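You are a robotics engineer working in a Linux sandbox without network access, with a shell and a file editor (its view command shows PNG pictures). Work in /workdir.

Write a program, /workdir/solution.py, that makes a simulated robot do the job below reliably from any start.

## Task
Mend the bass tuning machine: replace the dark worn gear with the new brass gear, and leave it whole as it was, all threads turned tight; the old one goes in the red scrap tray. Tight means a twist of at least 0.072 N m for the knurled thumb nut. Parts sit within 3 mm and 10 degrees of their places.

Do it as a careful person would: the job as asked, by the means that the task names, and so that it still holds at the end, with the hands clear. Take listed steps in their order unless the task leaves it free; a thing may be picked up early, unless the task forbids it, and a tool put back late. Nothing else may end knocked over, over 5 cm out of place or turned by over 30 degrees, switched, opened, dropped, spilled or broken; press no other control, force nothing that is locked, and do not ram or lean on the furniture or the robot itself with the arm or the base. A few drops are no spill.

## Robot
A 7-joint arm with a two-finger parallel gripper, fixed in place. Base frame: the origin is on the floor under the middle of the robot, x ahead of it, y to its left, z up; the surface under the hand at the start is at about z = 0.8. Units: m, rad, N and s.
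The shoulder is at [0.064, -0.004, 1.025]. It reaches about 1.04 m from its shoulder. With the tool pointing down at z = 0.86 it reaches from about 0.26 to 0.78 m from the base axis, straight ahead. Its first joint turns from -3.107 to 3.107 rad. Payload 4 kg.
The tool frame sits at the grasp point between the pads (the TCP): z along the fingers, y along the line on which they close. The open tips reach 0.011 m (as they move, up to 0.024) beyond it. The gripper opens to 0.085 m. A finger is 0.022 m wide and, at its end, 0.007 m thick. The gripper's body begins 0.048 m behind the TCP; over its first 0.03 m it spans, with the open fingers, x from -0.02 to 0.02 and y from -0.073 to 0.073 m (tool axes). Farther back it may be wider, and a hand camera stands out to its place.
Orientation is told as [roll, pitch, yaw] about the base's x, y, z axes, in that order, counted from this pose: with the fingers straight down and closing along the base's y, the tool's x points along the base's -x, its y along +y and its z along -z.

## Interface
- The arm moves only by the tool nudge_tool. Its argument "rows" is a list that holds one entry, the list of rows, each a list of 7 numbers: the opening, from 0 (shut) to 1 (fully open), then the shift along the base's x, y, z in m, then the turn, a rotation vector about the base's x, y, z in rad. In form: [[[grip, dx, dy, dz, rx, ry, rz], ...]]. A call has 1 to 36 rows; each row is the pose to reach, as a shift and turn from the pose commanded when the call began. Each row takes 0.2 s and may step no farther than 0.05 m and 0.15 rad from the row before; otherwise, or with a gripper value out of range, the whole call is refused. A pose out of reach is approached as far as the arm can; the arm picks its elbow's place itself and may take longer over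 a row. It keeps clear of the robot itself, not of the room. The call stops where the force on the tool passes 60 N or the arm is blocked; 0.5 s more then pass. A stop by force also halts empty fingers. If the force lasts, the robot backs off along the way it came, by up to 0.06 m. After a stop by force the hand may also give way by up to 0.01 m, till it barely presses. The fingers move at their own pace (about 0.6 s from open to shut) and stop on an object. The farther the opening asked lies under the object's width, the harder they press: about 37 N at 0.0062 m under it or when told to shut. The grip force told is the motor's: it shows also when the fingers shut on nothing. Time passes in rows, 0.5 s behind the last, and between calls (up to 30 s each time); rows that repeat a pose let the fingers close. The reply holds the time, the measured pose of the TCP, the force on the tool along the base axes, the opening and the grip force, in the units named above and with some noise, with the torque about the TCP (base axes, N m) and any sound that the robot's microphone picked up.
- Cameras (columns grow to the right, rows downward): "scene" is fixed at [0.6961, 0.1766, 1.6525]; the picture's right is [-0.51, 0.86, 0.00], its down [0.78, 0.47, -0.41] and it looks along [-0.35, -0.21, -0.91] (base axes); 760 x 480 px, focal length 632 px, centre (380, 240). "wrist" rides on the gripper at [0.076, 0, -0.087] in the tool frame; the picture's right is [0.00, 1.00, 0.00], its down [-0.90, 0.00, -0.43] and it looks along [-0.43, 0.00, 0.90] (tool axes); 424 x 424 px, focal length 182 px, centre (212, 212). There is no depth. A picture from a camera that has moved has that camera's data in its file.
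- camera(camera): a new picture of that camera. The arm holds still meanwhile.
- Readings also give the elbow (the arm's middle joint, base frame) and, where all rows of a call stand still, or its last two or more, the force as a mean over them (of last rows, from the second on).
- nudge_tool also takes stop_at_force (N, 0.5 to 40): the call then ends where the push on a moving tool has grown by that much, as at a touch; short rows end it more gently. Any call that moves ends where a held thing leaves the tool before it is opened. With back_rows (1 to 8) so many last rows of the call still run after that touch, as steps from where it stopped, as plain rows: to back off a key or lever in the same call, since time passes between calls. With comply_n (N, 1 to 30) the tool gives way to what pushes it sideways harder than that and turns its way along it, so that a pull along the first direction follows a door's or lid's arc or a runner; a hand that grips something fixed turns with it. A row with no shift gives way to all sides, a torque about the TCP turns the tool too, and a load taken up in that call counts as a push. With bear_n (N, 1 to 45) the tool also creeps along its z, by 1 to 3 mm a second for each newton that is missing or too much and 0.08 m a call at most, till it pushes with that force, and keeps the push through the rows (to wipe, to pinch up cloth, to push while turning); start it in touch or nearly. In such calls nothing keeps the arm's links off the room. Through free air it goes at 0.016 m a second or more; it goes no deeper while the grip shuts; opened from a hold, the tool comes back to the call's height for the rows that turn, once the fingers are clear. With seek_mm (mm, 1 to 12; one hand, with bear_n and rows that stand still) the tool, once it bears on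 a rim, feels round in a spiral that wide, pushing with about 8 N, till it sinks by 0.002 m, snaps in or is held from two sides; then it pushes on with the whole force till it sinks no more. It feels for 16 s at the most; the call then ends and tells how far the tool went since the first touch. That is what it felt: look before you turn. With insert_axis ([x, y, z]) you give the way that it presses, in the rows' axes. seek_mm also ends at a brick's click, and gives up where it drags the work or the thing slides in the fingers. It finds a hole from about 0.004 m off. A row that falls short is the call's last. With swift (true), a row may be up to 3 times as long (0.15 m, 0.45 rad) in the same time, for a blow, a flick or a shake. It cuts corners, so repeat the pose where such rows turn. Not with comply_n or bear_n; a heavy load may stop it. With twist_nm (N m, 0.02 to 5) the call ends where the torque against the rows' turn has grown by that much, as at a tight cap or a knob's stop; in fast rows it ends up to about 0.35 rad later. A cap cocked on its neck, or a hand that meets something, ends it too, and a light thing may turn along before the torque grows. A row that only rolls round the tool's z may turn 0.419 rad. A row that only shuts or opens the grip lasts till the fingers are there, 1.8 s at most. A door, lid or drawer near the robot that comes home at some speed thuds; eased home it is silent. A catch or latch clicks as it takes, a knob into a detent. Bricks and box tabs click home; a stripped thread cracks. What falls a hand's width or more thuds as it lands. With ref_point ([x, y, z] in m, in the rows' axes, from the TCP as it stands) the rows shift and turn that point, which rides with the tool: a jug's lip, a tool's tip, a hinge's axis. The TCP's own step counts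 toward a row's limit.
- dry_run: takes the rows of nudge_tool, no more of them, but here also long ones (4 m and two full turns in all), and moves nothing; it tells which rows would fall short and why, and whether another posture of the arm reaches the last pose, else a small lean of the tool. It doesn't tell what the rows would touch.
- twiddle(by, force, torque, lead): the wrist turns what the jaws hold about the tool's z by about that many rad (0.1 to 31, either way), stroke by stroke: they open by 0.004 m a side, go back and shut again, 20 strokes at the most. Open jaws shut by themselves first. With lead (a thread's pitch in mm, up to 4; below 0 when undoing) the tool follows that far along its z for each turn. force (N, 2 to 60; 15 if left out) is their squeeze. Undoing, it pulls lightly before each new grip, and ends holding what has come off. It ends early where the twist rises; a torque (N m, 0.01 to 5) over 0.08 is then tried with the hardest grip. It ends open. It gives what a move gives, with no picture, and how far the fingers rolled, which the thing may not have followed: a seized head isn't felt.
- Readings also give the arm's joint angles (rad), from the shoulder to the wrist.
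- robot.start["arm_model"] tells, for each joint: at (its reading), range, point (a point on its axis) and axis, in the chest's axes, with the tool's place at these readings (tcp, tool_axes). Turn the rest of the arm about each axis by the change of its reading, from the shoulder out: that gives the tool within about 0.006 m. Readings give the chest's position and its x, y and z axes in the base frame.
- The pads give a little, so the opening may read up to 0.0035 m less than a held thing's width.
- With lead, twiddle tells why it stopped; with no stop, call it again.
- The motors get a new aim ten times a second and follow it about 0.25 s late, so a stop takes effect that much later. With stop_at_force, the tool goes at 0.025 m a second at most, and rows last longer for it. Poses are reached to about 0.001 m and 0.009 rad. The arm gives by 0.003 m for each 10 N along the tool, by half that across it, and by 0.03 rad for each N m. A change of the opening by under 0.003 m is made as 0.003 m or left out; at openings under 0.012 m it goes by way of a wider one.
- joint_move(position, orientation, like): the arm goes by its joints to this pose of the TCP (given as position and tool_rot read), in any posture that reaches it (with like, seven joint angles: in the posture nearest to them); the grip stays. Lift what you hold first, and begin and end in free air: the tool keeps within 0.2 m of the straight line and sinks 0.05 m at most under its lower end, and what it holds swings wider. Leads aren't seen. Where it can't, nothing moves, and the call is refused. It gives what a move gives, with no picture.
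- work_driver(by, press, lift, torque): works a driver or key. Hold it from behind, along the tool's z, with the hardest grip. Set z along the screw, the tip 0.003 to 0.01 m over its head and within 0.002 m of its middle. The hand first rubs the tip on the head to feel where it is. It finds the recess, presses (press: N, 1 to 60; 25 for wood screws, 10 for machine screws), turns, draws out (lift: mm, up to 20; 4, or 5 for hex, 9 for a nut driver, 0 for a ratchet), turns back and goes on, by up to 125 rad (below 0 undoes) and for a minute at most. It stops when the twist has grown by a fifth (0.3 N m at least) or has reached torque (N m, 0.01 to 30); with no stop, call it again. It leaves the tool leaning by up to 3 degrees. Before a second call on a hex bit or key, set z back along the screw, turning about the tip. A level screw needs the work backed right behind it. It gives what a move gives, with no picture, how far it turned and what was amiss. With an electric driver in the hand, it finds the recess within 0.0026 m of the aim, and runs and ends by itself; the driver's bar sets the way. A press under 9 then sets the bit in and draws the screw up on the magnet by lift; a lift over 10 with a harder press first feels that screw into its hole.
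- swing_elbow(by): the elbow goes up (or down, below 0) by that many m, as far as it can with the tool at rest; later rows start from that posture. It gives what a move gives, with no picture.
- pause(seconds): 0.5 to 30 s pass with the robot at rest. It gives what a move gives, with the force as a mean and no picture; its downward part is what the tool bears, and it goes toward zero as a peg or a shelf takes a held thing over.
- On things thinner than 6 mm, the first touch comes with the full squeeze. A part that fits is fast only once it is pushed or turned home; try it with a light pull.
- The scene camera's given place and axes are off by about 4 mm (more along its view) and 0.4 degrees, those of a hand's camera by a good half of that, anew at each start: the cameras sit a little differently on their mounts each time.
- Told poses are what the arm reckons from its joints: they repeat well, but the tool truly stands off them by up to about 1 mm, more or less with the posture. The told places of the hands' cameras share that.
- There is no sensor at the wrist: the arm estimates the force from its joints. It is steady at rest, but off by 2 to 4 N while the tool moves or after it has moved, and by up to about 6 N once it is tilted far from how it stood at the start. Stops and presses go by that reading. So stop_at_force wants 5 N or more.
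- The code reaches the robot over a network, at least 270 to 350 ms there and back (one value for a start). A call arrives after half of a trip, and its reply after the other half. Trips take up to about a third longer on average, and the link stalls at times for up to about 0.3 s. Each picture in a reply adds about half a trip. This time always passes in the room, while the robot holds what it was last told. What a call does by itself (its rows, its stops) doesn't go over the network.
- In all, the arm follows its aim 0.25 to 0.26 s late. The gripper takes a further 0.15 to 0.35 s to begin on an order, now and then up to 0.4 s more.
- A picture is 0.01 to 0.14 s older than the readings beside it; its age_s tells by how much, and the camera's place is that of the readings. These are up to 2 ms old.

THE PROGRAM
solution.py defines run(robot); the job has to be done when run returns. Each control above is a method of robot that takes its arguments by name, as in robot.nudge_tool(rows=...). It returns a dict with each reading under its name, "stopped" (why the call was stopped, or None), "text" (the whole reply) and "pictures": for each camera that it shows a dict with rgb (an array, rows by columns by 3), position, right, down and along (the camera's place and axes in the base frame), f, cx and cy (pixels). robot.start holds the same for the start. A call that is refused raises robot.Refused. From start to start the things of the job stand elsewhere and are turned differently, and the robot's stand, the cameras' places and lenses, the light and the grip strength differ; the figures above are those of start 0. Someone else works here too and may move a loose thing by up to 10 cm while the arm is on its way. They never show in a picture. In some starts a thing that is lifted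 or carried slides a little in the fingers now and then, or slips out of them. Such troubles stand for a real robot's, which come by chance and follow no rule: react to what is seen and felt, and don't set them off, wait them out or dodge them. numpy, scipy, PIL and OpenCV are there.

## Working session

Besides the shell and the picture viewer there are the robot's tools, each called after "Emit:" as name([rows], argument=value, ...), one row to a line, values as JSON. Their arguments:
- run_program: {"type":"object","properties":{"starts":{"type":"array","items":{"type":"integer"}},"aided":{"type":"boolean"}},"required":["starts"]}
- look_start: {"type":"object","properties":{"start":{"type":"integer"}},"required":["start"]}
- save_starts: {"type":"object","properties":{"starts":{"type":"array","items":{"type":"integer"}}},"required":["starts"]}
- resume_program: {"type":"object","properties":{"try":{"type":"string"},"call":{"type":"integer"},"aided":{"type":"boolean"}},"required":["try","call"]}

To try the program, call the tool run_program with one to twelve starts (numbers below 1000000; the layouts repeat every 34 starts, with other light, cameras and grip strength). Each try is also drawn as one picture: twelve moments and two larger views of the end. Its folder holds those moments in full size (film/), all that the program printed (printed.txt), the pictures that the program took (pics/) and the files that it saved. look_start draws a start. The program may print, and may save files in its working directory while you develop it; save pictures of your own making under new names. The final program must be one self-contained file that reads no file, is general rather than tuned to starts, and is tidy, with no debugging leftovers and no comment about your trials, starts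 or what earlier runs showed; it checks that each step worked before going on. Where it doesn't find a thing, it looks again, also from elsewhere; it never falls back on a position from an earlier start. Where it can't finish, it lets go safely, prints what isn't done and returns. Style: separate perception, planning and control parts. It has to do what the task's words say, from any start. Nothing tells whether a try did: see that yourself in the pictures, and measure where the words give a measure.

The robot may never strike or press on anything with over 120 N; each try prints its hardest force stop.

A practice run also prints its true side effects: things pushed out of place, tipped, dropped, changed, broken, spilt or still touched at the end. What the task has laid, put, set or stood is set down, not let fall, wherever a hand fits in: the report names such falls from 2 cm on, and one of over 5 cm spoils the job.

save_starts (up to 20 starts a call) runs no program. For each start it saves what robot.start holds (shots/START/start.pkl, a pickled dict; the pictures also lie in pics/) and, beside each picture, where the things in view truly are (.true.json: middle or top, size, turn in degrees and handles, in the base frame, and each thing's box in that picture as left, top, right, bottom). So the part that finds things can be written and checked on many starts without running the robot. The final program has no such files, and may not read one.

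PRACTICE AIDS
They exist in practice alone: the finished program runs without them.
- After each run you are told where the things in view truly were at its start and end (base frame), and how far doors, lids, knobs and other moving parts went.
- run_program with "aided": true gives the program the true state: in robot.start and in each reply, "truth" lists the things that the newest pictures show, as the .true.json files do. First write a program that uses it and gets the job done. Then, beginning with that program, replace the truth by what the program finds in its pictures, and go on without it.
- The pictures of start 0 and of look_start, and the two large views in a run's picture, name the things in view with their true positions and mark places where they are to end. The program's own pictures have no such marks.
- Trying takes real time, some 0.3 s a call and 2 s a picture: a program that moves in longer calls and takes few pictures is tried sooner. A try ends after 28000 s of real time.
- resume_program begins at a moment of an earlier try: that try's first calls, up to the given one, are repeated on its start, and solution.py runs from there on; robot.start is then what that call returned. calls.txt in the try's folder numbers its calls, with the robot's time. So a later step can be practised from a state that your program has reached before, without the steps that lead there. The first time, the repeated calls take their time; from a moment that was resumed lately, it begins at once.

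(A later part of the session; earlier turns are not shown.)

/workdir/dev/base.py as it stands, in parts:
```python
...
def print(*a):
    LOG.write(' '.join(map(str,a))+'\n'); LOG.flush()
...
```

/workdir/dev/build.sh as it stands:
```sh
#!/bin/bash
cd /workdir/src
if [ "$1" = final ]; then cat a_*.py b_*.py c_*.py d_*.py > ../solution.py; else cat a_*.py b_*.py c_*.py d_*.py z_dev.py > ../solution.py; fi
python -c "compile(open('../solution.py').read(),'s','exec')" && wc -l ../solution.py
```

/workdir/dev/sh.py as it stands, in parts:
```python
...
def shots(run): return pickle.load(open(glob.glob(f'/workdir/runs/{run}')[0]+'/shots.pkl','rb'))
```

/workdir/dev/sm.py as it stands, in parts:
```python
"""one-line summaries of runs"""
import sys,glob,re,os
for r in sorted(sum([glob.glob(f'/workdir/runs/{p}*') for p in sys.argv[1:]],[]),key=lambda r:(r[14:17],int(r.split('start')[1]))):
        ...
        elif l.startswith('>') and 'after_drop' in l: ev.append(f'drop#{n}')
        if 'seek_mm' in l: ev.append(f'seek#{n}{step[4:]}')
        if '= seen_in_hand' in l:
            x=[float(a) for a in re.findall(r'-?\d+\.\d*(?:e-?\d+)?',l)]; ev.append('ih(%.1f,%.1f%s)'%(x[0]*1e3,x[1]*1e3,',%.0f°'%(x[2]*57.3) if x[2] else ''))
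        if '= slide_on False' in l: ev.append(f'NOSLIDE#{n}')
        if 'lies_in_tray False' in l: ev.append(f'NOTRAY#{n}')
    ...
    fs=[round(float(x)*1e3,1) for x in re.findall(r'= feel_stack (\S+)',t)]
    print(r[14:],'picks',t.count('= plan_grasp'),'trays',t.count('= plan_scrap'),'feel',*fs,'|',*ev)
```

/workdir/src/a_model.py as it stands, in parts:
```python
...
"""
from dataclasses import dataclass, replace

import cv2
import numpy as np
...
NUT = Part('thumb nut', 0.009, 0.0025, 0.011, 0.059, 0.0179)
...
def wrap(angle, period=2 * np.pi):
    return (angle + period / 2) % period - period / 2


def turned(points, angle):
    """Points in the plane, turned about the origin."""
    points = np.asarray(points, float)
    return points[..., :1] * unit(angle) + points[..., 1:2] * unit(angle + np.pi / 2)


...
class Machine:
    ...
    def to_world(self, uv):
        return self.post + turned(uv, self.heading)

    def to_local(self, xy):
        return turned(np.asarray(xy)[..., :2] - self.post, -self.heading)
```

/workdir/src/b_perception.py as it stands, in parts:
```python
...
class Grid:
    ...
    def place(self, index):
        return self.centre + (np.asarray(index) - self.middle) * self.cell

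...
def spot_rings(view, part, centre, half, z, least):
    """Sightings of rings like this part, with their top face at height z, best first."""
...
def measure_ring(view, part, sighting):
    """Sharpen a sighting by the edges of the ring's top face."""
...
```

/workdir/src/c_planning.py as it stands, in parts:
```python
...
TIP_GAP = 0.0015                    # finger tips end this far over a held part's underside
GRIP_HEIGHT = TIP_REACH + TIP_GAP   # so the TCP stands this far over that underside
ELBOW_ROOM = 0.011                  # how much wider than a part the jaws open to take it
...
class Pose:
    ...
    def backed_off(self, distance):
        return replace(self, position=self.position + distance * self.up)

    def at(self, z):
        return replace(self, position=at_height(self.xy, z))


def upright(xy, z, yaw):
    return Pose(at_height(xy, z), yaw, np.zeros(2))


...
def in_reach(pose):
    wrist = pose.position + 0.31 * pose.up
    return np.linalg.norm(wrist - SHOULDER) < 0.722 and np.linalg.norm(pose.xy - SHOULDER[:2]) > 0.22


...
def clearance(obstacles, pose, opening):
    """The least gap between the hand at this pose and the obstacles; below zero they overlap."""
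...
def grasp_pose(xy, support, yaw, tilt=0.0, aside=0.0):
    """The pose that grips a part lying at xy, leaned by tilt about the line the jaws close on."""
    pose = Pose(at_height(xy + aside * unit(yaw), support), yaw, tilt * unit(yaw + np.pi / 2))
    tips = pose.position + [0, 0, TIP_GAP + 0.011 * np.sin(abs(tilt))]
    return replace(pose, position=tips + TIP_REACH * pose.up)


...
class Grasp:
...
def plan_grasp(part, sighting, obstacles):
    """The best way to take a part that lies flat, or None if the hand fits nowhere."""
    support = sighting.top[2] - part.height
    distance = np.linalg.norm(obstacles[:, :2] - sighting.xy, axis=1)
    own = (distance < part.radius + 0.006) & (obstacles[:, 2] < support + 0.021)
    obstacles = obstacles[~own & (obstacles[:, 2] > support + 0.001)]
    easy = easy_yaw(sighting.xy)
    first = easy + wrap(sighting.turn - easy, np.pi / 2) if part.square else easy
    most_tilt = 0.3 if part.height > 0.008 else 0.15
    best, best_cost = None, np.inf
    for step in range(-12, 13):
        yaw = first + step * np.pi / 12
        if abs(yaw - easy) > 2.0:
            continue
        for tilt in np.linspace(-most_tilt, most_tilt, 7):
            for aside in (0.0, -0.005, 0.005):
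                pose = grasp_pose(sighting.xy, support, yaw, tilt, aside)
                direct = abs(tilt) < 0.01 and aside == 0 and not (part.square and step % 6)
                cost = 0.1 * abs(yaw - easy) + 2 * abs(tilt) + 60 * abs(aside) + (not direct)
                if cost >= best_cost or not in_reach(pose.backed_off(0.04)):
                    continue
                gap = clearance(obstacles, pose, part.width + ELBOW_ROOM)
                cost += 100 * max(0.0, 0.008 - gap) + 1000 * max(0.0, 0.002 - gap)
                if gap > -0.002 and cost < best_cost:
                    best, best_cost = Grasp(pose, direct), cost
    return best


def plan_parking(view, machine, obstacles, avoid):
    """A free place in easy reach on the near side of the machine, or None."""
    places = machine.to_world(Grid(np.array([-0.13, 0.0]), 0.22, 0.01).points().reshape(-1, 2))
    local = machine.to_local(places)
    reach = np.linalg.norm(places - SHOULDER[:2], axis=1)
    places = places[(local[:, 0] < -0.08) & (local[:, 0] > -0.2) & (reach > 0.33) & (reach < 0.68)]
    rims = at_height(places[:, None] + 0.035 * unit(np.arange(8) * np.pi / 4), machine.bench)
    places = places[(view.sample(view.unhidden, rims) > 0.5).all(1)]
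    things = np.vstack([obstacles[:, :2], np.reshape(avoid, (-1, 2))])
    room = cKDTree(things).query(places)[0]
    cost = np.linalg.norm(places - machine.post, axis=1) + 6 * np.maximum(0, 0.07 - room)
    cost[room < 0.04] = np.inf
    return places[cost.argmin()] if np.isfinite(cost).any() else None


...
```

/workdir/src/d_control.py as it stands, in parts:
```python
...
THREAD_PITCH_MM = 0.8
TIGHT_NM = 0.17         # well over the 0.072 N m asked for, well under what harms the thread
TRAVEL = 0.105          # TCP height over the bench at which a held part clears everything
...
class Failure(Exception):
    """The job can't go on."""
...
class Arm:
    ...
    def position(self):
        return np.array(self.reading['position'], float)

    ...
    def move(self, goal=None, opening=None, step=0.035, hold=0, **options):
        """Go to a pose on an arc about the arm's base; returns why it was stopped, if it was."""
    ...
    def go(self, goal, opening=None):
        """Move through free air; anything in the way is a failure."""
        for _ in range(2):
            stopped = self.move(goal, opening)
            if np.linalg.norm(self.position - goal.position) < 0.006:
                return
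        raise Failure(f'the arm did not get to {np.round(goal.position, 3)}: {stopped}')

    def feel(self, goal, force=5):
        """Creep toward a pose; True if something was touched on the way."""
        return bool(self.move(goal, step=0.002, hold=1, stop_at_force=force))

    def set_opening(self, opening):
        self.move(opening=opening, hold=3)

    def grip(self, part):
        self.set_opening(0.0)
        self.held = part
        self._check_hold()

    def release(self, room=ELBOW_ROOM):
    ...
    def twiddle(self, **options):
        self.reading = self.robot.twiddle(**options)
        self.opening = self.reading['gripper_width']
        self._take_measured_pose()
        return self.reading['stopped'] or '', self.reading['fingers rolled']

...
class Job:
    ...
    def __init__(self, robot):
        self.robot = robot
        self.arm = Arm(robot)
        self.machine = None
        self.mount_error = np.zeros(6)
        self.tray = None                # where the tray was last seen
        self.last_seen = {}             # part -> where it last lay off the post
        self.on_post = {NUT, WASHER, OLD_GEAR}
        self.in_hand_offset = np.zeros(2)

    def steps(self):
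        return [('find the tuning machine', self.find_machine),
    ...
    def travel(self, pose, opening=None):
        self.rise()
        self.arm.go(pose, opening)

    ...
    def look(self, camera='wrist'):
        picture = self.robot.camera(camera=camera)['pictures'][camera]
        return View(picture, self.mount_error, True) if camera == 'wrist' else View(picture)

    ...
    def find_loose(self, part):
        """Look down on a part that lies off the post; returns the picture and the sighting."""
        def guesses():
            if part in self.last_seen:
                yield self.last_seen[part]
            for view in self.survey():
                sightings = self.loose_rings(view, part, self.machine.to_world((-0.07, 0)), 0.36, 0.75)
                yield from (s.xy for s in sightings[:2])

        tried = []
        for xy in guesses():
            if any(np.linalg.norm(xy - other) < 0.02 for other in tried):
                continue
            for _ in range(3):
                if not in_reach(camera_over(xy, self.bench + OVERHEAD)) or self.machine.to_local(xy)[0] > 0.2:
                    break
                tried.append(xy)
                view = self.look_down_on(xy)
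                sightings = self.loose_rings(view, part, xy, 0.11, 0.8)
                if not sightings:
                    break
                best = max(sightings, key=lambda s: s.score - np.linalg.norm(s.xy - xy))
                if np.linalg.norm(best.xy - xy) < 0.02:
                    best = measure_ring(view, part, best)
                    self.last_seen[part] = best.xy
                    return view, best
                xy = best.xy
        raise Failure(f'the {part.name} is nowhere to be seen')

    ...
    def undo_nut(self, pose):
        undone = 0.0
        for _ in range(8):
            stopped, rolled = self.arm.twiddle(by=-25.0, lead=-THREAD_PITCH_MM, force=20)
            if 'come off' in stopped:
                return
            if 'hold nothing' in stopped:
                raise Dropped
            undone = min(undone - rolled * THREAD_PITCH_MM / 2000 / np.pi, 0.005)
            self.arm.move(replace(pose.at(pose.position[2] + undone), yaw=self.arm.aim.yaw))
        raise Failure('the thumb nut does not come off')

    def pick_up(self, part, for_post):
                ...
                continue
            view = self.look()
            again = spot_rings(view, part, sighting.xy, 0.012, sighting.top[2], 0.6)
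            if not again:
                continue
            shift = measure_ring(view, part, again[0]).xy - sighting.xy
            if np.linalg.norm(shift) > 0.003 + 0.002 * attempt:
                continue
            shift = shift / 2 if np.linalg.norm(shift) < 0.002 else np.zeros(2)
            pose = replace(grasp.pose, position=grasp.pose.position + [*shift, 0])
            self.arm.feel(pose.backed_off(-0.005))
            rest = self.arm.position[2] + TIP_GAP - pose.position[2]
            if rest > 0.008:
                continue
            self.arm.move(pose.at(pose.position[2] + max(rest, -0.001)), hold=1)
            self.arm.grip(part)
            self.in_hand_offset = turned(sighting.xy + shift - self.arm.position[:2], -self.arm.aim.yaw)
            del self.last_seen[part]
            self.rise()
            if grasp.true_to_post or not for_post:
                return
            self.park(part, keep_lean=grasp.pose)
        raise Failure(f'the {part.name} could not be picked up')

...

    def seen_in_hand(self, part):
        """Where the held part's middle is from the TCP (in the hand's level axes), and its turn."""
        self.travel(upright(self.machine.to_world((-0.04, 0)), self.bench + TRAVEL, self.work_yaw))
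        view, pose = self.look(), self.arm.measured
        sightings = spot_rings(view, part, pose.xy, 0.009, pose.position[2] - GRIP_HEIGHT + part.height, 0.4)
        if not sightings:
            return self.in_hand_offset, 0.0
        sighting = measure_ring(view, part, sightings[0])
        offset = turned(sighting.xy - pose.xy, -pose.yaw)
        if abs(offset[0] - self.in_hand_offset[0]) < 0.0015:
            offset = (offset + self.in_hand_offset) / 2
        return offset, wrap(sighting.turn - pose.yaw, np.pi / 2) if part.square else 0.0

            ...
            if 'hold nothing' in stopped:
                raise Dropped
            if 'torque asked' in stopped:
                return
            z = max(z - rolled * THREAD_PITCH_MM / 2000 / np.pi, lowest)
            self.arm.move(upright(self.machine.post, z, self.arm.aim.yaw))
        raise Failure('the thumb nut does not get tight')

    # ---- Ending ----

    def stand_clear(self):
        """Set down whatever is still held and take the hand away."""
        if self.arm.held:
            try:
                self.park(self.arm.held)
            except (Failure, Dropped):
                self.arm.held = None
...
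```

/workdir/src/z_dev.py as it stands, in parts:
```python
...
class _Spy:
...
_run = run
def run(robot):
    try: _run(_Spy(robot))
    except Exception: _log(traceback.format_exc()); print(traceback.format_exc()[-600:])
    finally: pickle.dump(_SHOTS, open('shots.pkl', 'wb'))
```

Emit:
resume_program(try="014_start6", call=159, aided=true)

```text
start 6: the program ran to its end; ended at 798 s after 21 calls; force stops 0; side effects: none; picture: runs/017_start6/film.png
truly, at the start (base frame, m): new brass gear middle [0.739, -0.255, 0.805], turned -97.0 degrees; knurled thumb nut middle [0.665, -0.08, 0.864], turned -90.0 degrees; dark worn gear middle [0.665, -0.08, 0.848], turned -90.0 degrees; scrap top [0.669, 0.192, 0.804], turned -99.0 degrees; third tuning peg middle [0.748, 0.017, 0.833], turned to -0.0 degrees (shut 0.0, open 360.0); second tuning peg middle [0.748, 0.051, 0.833], turned to -0.0 degrees (shut 0.0, open 360.0); first tuning peg middle [0.748, 0.085, 0.833], turned to -0.0 degrees (shut 0.0, open 360.0); black test probe middle [0.795, -0.12, 0.806], turned -90.0 degrees; nine volt battery middle [0.748, -0.3, 0.808], turned 180.0 degrees; red test probe middle [0.795, -0.2, 0.806], turned -90.0 degrees; red scrap tray middle [0.669, 0.192, 0.81], turned -99.0 degrees
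truly, at the end (base frame, m): new brass gear middle [0.665, -0.08, 0.848], turned -6.0 degrees; white thrust washer middle [0.665, -0.081, 0.856], turned -100.0 degrees; knurled thumb nut middle [0.665, -0.08, 0.864], turned 170.0 degrees; dark worn gear middle [0.671, 0.198, 0.808], turned -90.0 degrees; scrap top [0.669, 0.192, 0.804], turned -99.0 degrees; third tuning peg middle [0.748, 0.017, 0.833], turned to -0.0 degrees (shut 0.0, open 360.0); black test probe middle [0.795, -0.12, 0.806], turned -90.0 degrees; second tuning peg middle [0.748, 0.051, 0.833], turned to -0.0 degrees (shut 0.0, open 360.0); sixth string post middle [0.821, 0.017, 0.857], turned to 0.0 degrees (shut 0.0, open 360.0); first tuning peg middle [0.748, 0.085, 0.833], turned to -0.0 degrees (shut 0.0, open 360.0); red test probe middle [0.795, -0.2, 0.806], turned -90.0 degrees; sixth tuning peg middle [0.852, 0.017, 0.833], turned to 0.0 degrees (shut 0.0, open 360.0); fifth tuning peg middle [0.852, 0.051, 0.833], turned to 0.0 degrees (shut 0.0, open 360.0); nine volt battery middle [0.748, -0.3, 0.808], turned 180.0 degrees; fourth tuning peg middle [0.852, 0.085, 0.833], turned to 0.0 degrees (shut 0.0, open 360.0); red scrap tray middle [0.669, 0.192, 0.81], turned -99.0 degrees
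truly, parts that move: third tuning peg turns from 0 (shut) to 360 (open) degrees: -0 at the start, -0 to -0 on the way, -0 at the end; second tuning peg turns from 0 (shut) to 360 (open) degrees: -0 at the start, -0 to -0 on the way, -0 at the end; first tuning peg turns from 0 (shut) to 360 (open) degrees: -0 at the start, -0 to -0 on the way, -0 at the end; sixth tuning peg turns from 0 (shut) to 360 (open) degrees: 0 at the start, 0 to 0 on the way, 0 at the end; fifth tuning peg turns from 0 (shut) to 360 (open) degrees: 0 at the start, 0 to 0 on the way, 0 at the end; fourth tuning peg turns from 0 (shut) to 360 (open) degrees: 0 at the start, 0 to 0 on the way, 0 at the end; control plate tone knob turns from 0 (shut) to 300 (open) degrees: 0 at the start, 0 to 0 on the way, 0 at the end; third string post turns from 0 (shut) to 360 (open) degrees: -0 at the start, -0 to -0 on the way, -0 at the end
```

```bash
cd /workdir; grep -E 'SAY|Error' runs/017_start6/log.txt | cut -c5-300
```

```text
0.05 the twist at the wrist rose to the torque asked for 6.301 ([0.665, -0.08, 0.864], -88.0) [-0.05, 0.03, 0.0] None
0.075 the twist at the wrist rose to the torque asked for 0.489 ([0.665, -0.08, 0.864], -121.0) [-0.09, 0.16, 0.17] None
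0.12 the twist at the wrist rose to the torque asked for 0.314 ([0.665, -0.08, 0.864], -149.0) [0.39, -0.1, -0.03] None
0.17 the twist at the wrist rose to the torque asked for 0.035 ([0.665, -0.08, 0.864], -171.0) [0.03, -0.18, 0.0] None
time: 729.5 | position: [0.6651, -0.0802, 0.8869] | tool_rot: [0.006, 0.002, 2.002] | wrist_force: [-0.1, 0.8, -0.8] | mean force: [-0.2, 0.73, -0.8] | moment: [0.03, -0.18, 0.0] | gripper_width: 0.0273 | grasp_force: 0.0 | joint angles: [-0.023, 0.852, 0.241, 1.075, -0.187, 1.237, -0.894] | elb
0.17 the twist at the wrist rose to the torque asked for 0.035 ([0.665, -0.08, 0.864], -179.0) [-0.04, 0.26, 0.02] None
time: 742.3 | position: [0.665, -0.08, 0.8858] | tool_rot: [-0.004, -0.004, 1.974] | wrist_force: [0.2, -0.2, 0.3] | mean force: [0.33, -0.16, 0.29] | moment: [-0.04, 0.26, 0.02] | gripper_width: 0.0273 | grasp_force: 0.2 | joint angles: [-0.026, 0.848, 0.244, 1.084, -0.199, 1.23, -0.913] | elbo
0.17 the twist at the wrist rose to the torque asked for 0.035 ([0.665, -0.08, 0.864], 178.0) [0.02, 0.02, 0.09] None
time: 755.2 | position: [0.6652, -0.0805, 0.886] | tool_rot: [0.0, -0.001, 1.911] | wrist_force: [0.5, 0.1, 0.7] | mean force: [0.5, 0.06, 0.66] | moment: [0.02, 0.02, 0.09] | gripper_width: 0.026 | grasp_force: 0.0 | joint angles: [-0.017, 0.85, 0.26, 1.082, -0.208, 1.234, -0.969] | elbow: [0.3
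0.25 the twist at the wrist rose to the torque asked for 2.112 ([0.665, -0.08, 0.864], 170.0) [-0.01, 0.15, 0.03] None
```

```bash
cd /workdir; python - <<'E'
import re
p='src/d_control.py'; s=open(p).read()
def rep(a,b):
    global s
    assert s.count(a)==1,(s.count(a),a); s=s.replace(a,b)
rep('''    def feel(self, goal, force=5):
        """Creep toward a pose; True if something was touched on the way."""
        return bool(self.move(goal, step=0.002, hold=1, stop_at_force=force))
''','''    def feel(self, goal, force=5):
        """Creep toward a pose; True if something was touched on the way.

        The force reading wanders, so a touch counts only when it is felt twice at one place.
        """
        stops = []
        while self.move(goal, step=0.002, hold=1, stop_at_force=force):
            stops.append(self.position)
            if len(stops) > 8 or len(stops) > 1 and np.linalg.norm(stops[-1] - stops[-2]) < 0.0008:
                return True
        return False
''')
rep('''            self.in_hand_offset = turned(sighting.xy + shift - self.arm.position[:2], -self.arm.aim.yaw)
''','''            self.in_hand_offset = turned(sighting.xy - self.arm.position[:2], -self.arm.aim.yaw)
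            self.first_hold = self.see_held(part)
''')
rep('''            shift = shift / 2 if np.linalg.norm(shift) < 0.002 else np.zeros(2)
            pose = replace(grasp.pose, position=grasp.pose.position + [*shift, 0])
''','''            pose = grasp.pose
''')
a=s.index('    def seen_in_hand'); b=s.index('    # ---- Ending')
s=s[:a]+'''    def see_held(self, part):
        """Where the held part's middle shows from the TCP, in the hand's level axes, and its turn."""
        view, pose = self.look(), self.arm.measured
        sightings = spot_rings(view, part, pose.xy, 0.009, pose.position[2] - GRIP_HEIGHT + part.height, 0.4)
        if not sightings:
            return None
        sighting = measure_ring(view, part, sightings[0])
        return turned(sighting.xy - pose.xy, -pose.yaw), wrap(sighting.turn - pose.yaw, np.pi / 2)

    def slide_on(self, part):
        """Push the held part down the post (the nut: onto its thread); False if it won't go."""
        self.travel(upright(self.machine.to_world((-0.04, 0)), self.bench + TRAVEL, self.work_yaw))
        hold, turn = self.see_held(part), 0.0
        if hold and self.first_hold:
            turn = hold[1] if part.square else 0.0
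            if abs(turn) > 0.2 or np.linalg.norm(hold[0] - self.first_hold[0]) > 0.003:
                return False
        yaw = self.work_yaw + (1.2 if part is NUT else -turn)
        xy = self.machine.post - turned([self.in_hand_offset[0], 0.0], yaw)
        home = self.bench + part.seat + GRIP_HEIGHT
        self.travel(upright(xy, self.bench + TRAVEL - 0.002, yaw))
        self.arm.feel(upright(xy, home - 0.006, yaw), force=6)
        if part is NUT:
            return self.start_thread()
        for twist in (0.0, 0.08, -0.16, 0.24):
            if self.arm.position[2] < home + 0.002:
                return True
            if part.square:
                self.arm.move(replace(self.arm.aim, yaw=self.arm.aim.yaw + twist))
            self.arm.move(hold=1, bear_n=8, seek_mm=3)
            self.arm.feel(self.arm.aim.at(home - 0.006), force=6)
        return self.arm.position[2] < home + 0.002

    def start_thread(self):
        """Find the stud with the held nut and turn it on a little; True if it then resists a pull."""
        self.arm.move(hold=1, bear_n=6, seek_mm=3)
        self.arm.move(upright(self.arm.aim.xy, self.arm.aim.position[2], self.arm.aim.yaw - 2.4), bear_n=5)
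        z = self.arm.position[2]
        self.arm.move(self.arm.aim.at(z + 0.007), step=0.002, hold=1, stop_at_force=8)
        if self.arm.position[2] > z + 0.002:
            return False
        self.arm.move(hold=3, bear_n=3)
        return True

    def tighten_nut(self):
        """Run the nut down till a fresh stroke at the full twist no longer turns it."""
        self.arm.held = None
        z, lowest = self.arm.position[2], self.bench + NUT.seat + GRIP_HEIGHT + 0.002
        for _ in range(10):
            stopped, rolled = self.arm.twiddle(by=25.0, lead=THREAD_PITCH_MM, force=20, torque=TIGHT_NM)
            if 'hold nothing' in stopped or 'on nothing' in stopped:
                raise Dropped
            if 'torque asked' in stopped and rolled < 0.4:
                return
            z = max(z - rolled * THREAD_PITCH_MM / 2000 / np.pi, lowest)
            self.arm.move(upright(self.machine.post, z, self.arm.aim.yaw))
        raise Failure('the thumb nut does not get tight')

'''+s[b:]
rep("        self.in_hand_offset = np.zeros(2)\n","        self.in_hand_offset = np.zeros(2)\n        self.first_hold = None\n")
rep("if 'hold nothing' in stopped:\n                raise Dropped\n            undone","if 'hold nothing' in stopped or 'on nothing' in stopped:\n                raise Dropped\n            undone")
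rep("key=lambda s: s.score - np.linalg.norm(s.xy - xy))","key=lambda s: s.score - 3 * np.linalg.norm(s.xy - xy))")
rep("self.machine.to_local(xy)[0] > 0.2:","self.machine.to_local(xy)[0] > 0.3:")
rep("self.machine.to_world((-0.07, 0)), 0.36, 0.75)","self.machine.to_world((-0.05, 0)), 0.38, 0.75)")
open(p,'w').write(s)

p='src/c_planning.py'; s=open(p).read()
a=s.index("    most_tilt = 0.3"); b=s.index("def plan_parking")
s=s[:a]+'''    best, best_cost = None, np.inf
    for step, tilt, aside in product(range(-12, 13), np.linspace(-0.45, 0.45, 19), (0.0, -0.005, 0.005)):
        yaw = first + step * np.pi / 12
        bite = part.height - TIP_GAP - 0.011 * np.sin(abs(tilt))
        direct = abs(tilt) < 0.01 and aside == 0 and not (part.square and step % 6)
        cost = 0.1 * abs(yaw - easy) + 2 * abs(tilt) + 60 * abs(aside) + (not direct)
        if cost >= best_cost or abs(yaw - easy) > 2.0 or bite < 0.0027:
            continue
        pose = grasp_pose(sighting.xy, support, yaw, tilt, aside)
        if in_reach(pose.backed_off(0.04)):
            gap = clearance(obstacles, pose, part.width + ELBOW_ROOM)
            cost += 100 * max(0.0, 0.008 - gap) + 1000 * max(0.0, 0.002 - gap)
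            if gap > -0.002 and cost < best_cost:
                best, best_cost = Grasp(pose, direct), cost
    return best


'''+s[b:]
open(p,'w').write(s)
p='src/a_model.py'; s=open(p).read()
rep("from dataclasses import dataclass, replace\n","from dataclasses import dataclass, replace\nfrom itertools import product\n")
open(p,'w').write(s)

p='src/z_dev.py'; s=open(p).read()
rep('''    try: _run(_Spy(robot))
''','''    try:
        _spy = _Spy(robot); _run(_spy)
        if 'truth' in robot.start: _STACK.append('END'); _spy.camera(camera='wrist')
''')
open(p,'w').write(s)

p='dev/sm.py'; s=open(p).read()
a=s.index("        if '= seen_in_hand'"); b=s.index("        if '= slide_on False'")
s=s[:a]+'''        if '= see_held' in l:
            x=[float(a) for a in re.findall(r'-?\\d+\\.\\d*(?:e-?\\d+)?',l)]; ev.append('h(%.1f,%.1f)'%(x[0]*1e3,x[1]*1e3))
'''+s[b:]
s=s.replace("if 'seek_mm' in l:","if 'seek_mm' in l and 'nut' not in step:")
s=s.replace("    print(r[14:]","""    S=pickle.load(open(r+'/shots.pkl','rb')); v='?'
    if S and S[-1]['tag']=='END':
        T={}
        for x in S: T.update(x['truth'])
        T0={}
        for x in S[::-1]: T0.update(x['truth'])
        g=lambda n,T=T:T[[k for k in T if n in k][0]]
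        p=np.array(g('thumb nut',T0)['centre']); v='END'
        for n,z in(('new brass',.8485),('washer',.856),('thumb nut',.8645)):
            try: t=g(n)
            except IndexError: v+=' no-'+n; continue
            d=np.array(t['centre'])-[p[0],p[1],z]
            if np.abs(d).max()>.0016 or t['tilt']>3: v+=f' BAD-{n}{np.round(d*1e3)}/{t["tilt"]}'
        v+=' gear%+d'%((g('new brass')['yaw']-g('worn gear',T0)['yaw']+45)%90-45)
        o=np.array(g('worn gear')['centre']); tr=g('scrap tray'); v+=' old%d/%d'%(1e3*np.linalg.norm(o[:2]-tr['centre'][:2]),1e3*o[2])
    print(r[14:],v""").replace("import sys,glob,re,os","import sys,glob,re,os,pickle,numpy as np")
s=s.replace("'feel',*fs,","'feel',*[f for f in fs if min(abs(f-x) for x in(44,53,59,70))>0.7],")
open(p,'w').write(s)
E
dev/build.sh
```

```text
1253 ../solution.py
```

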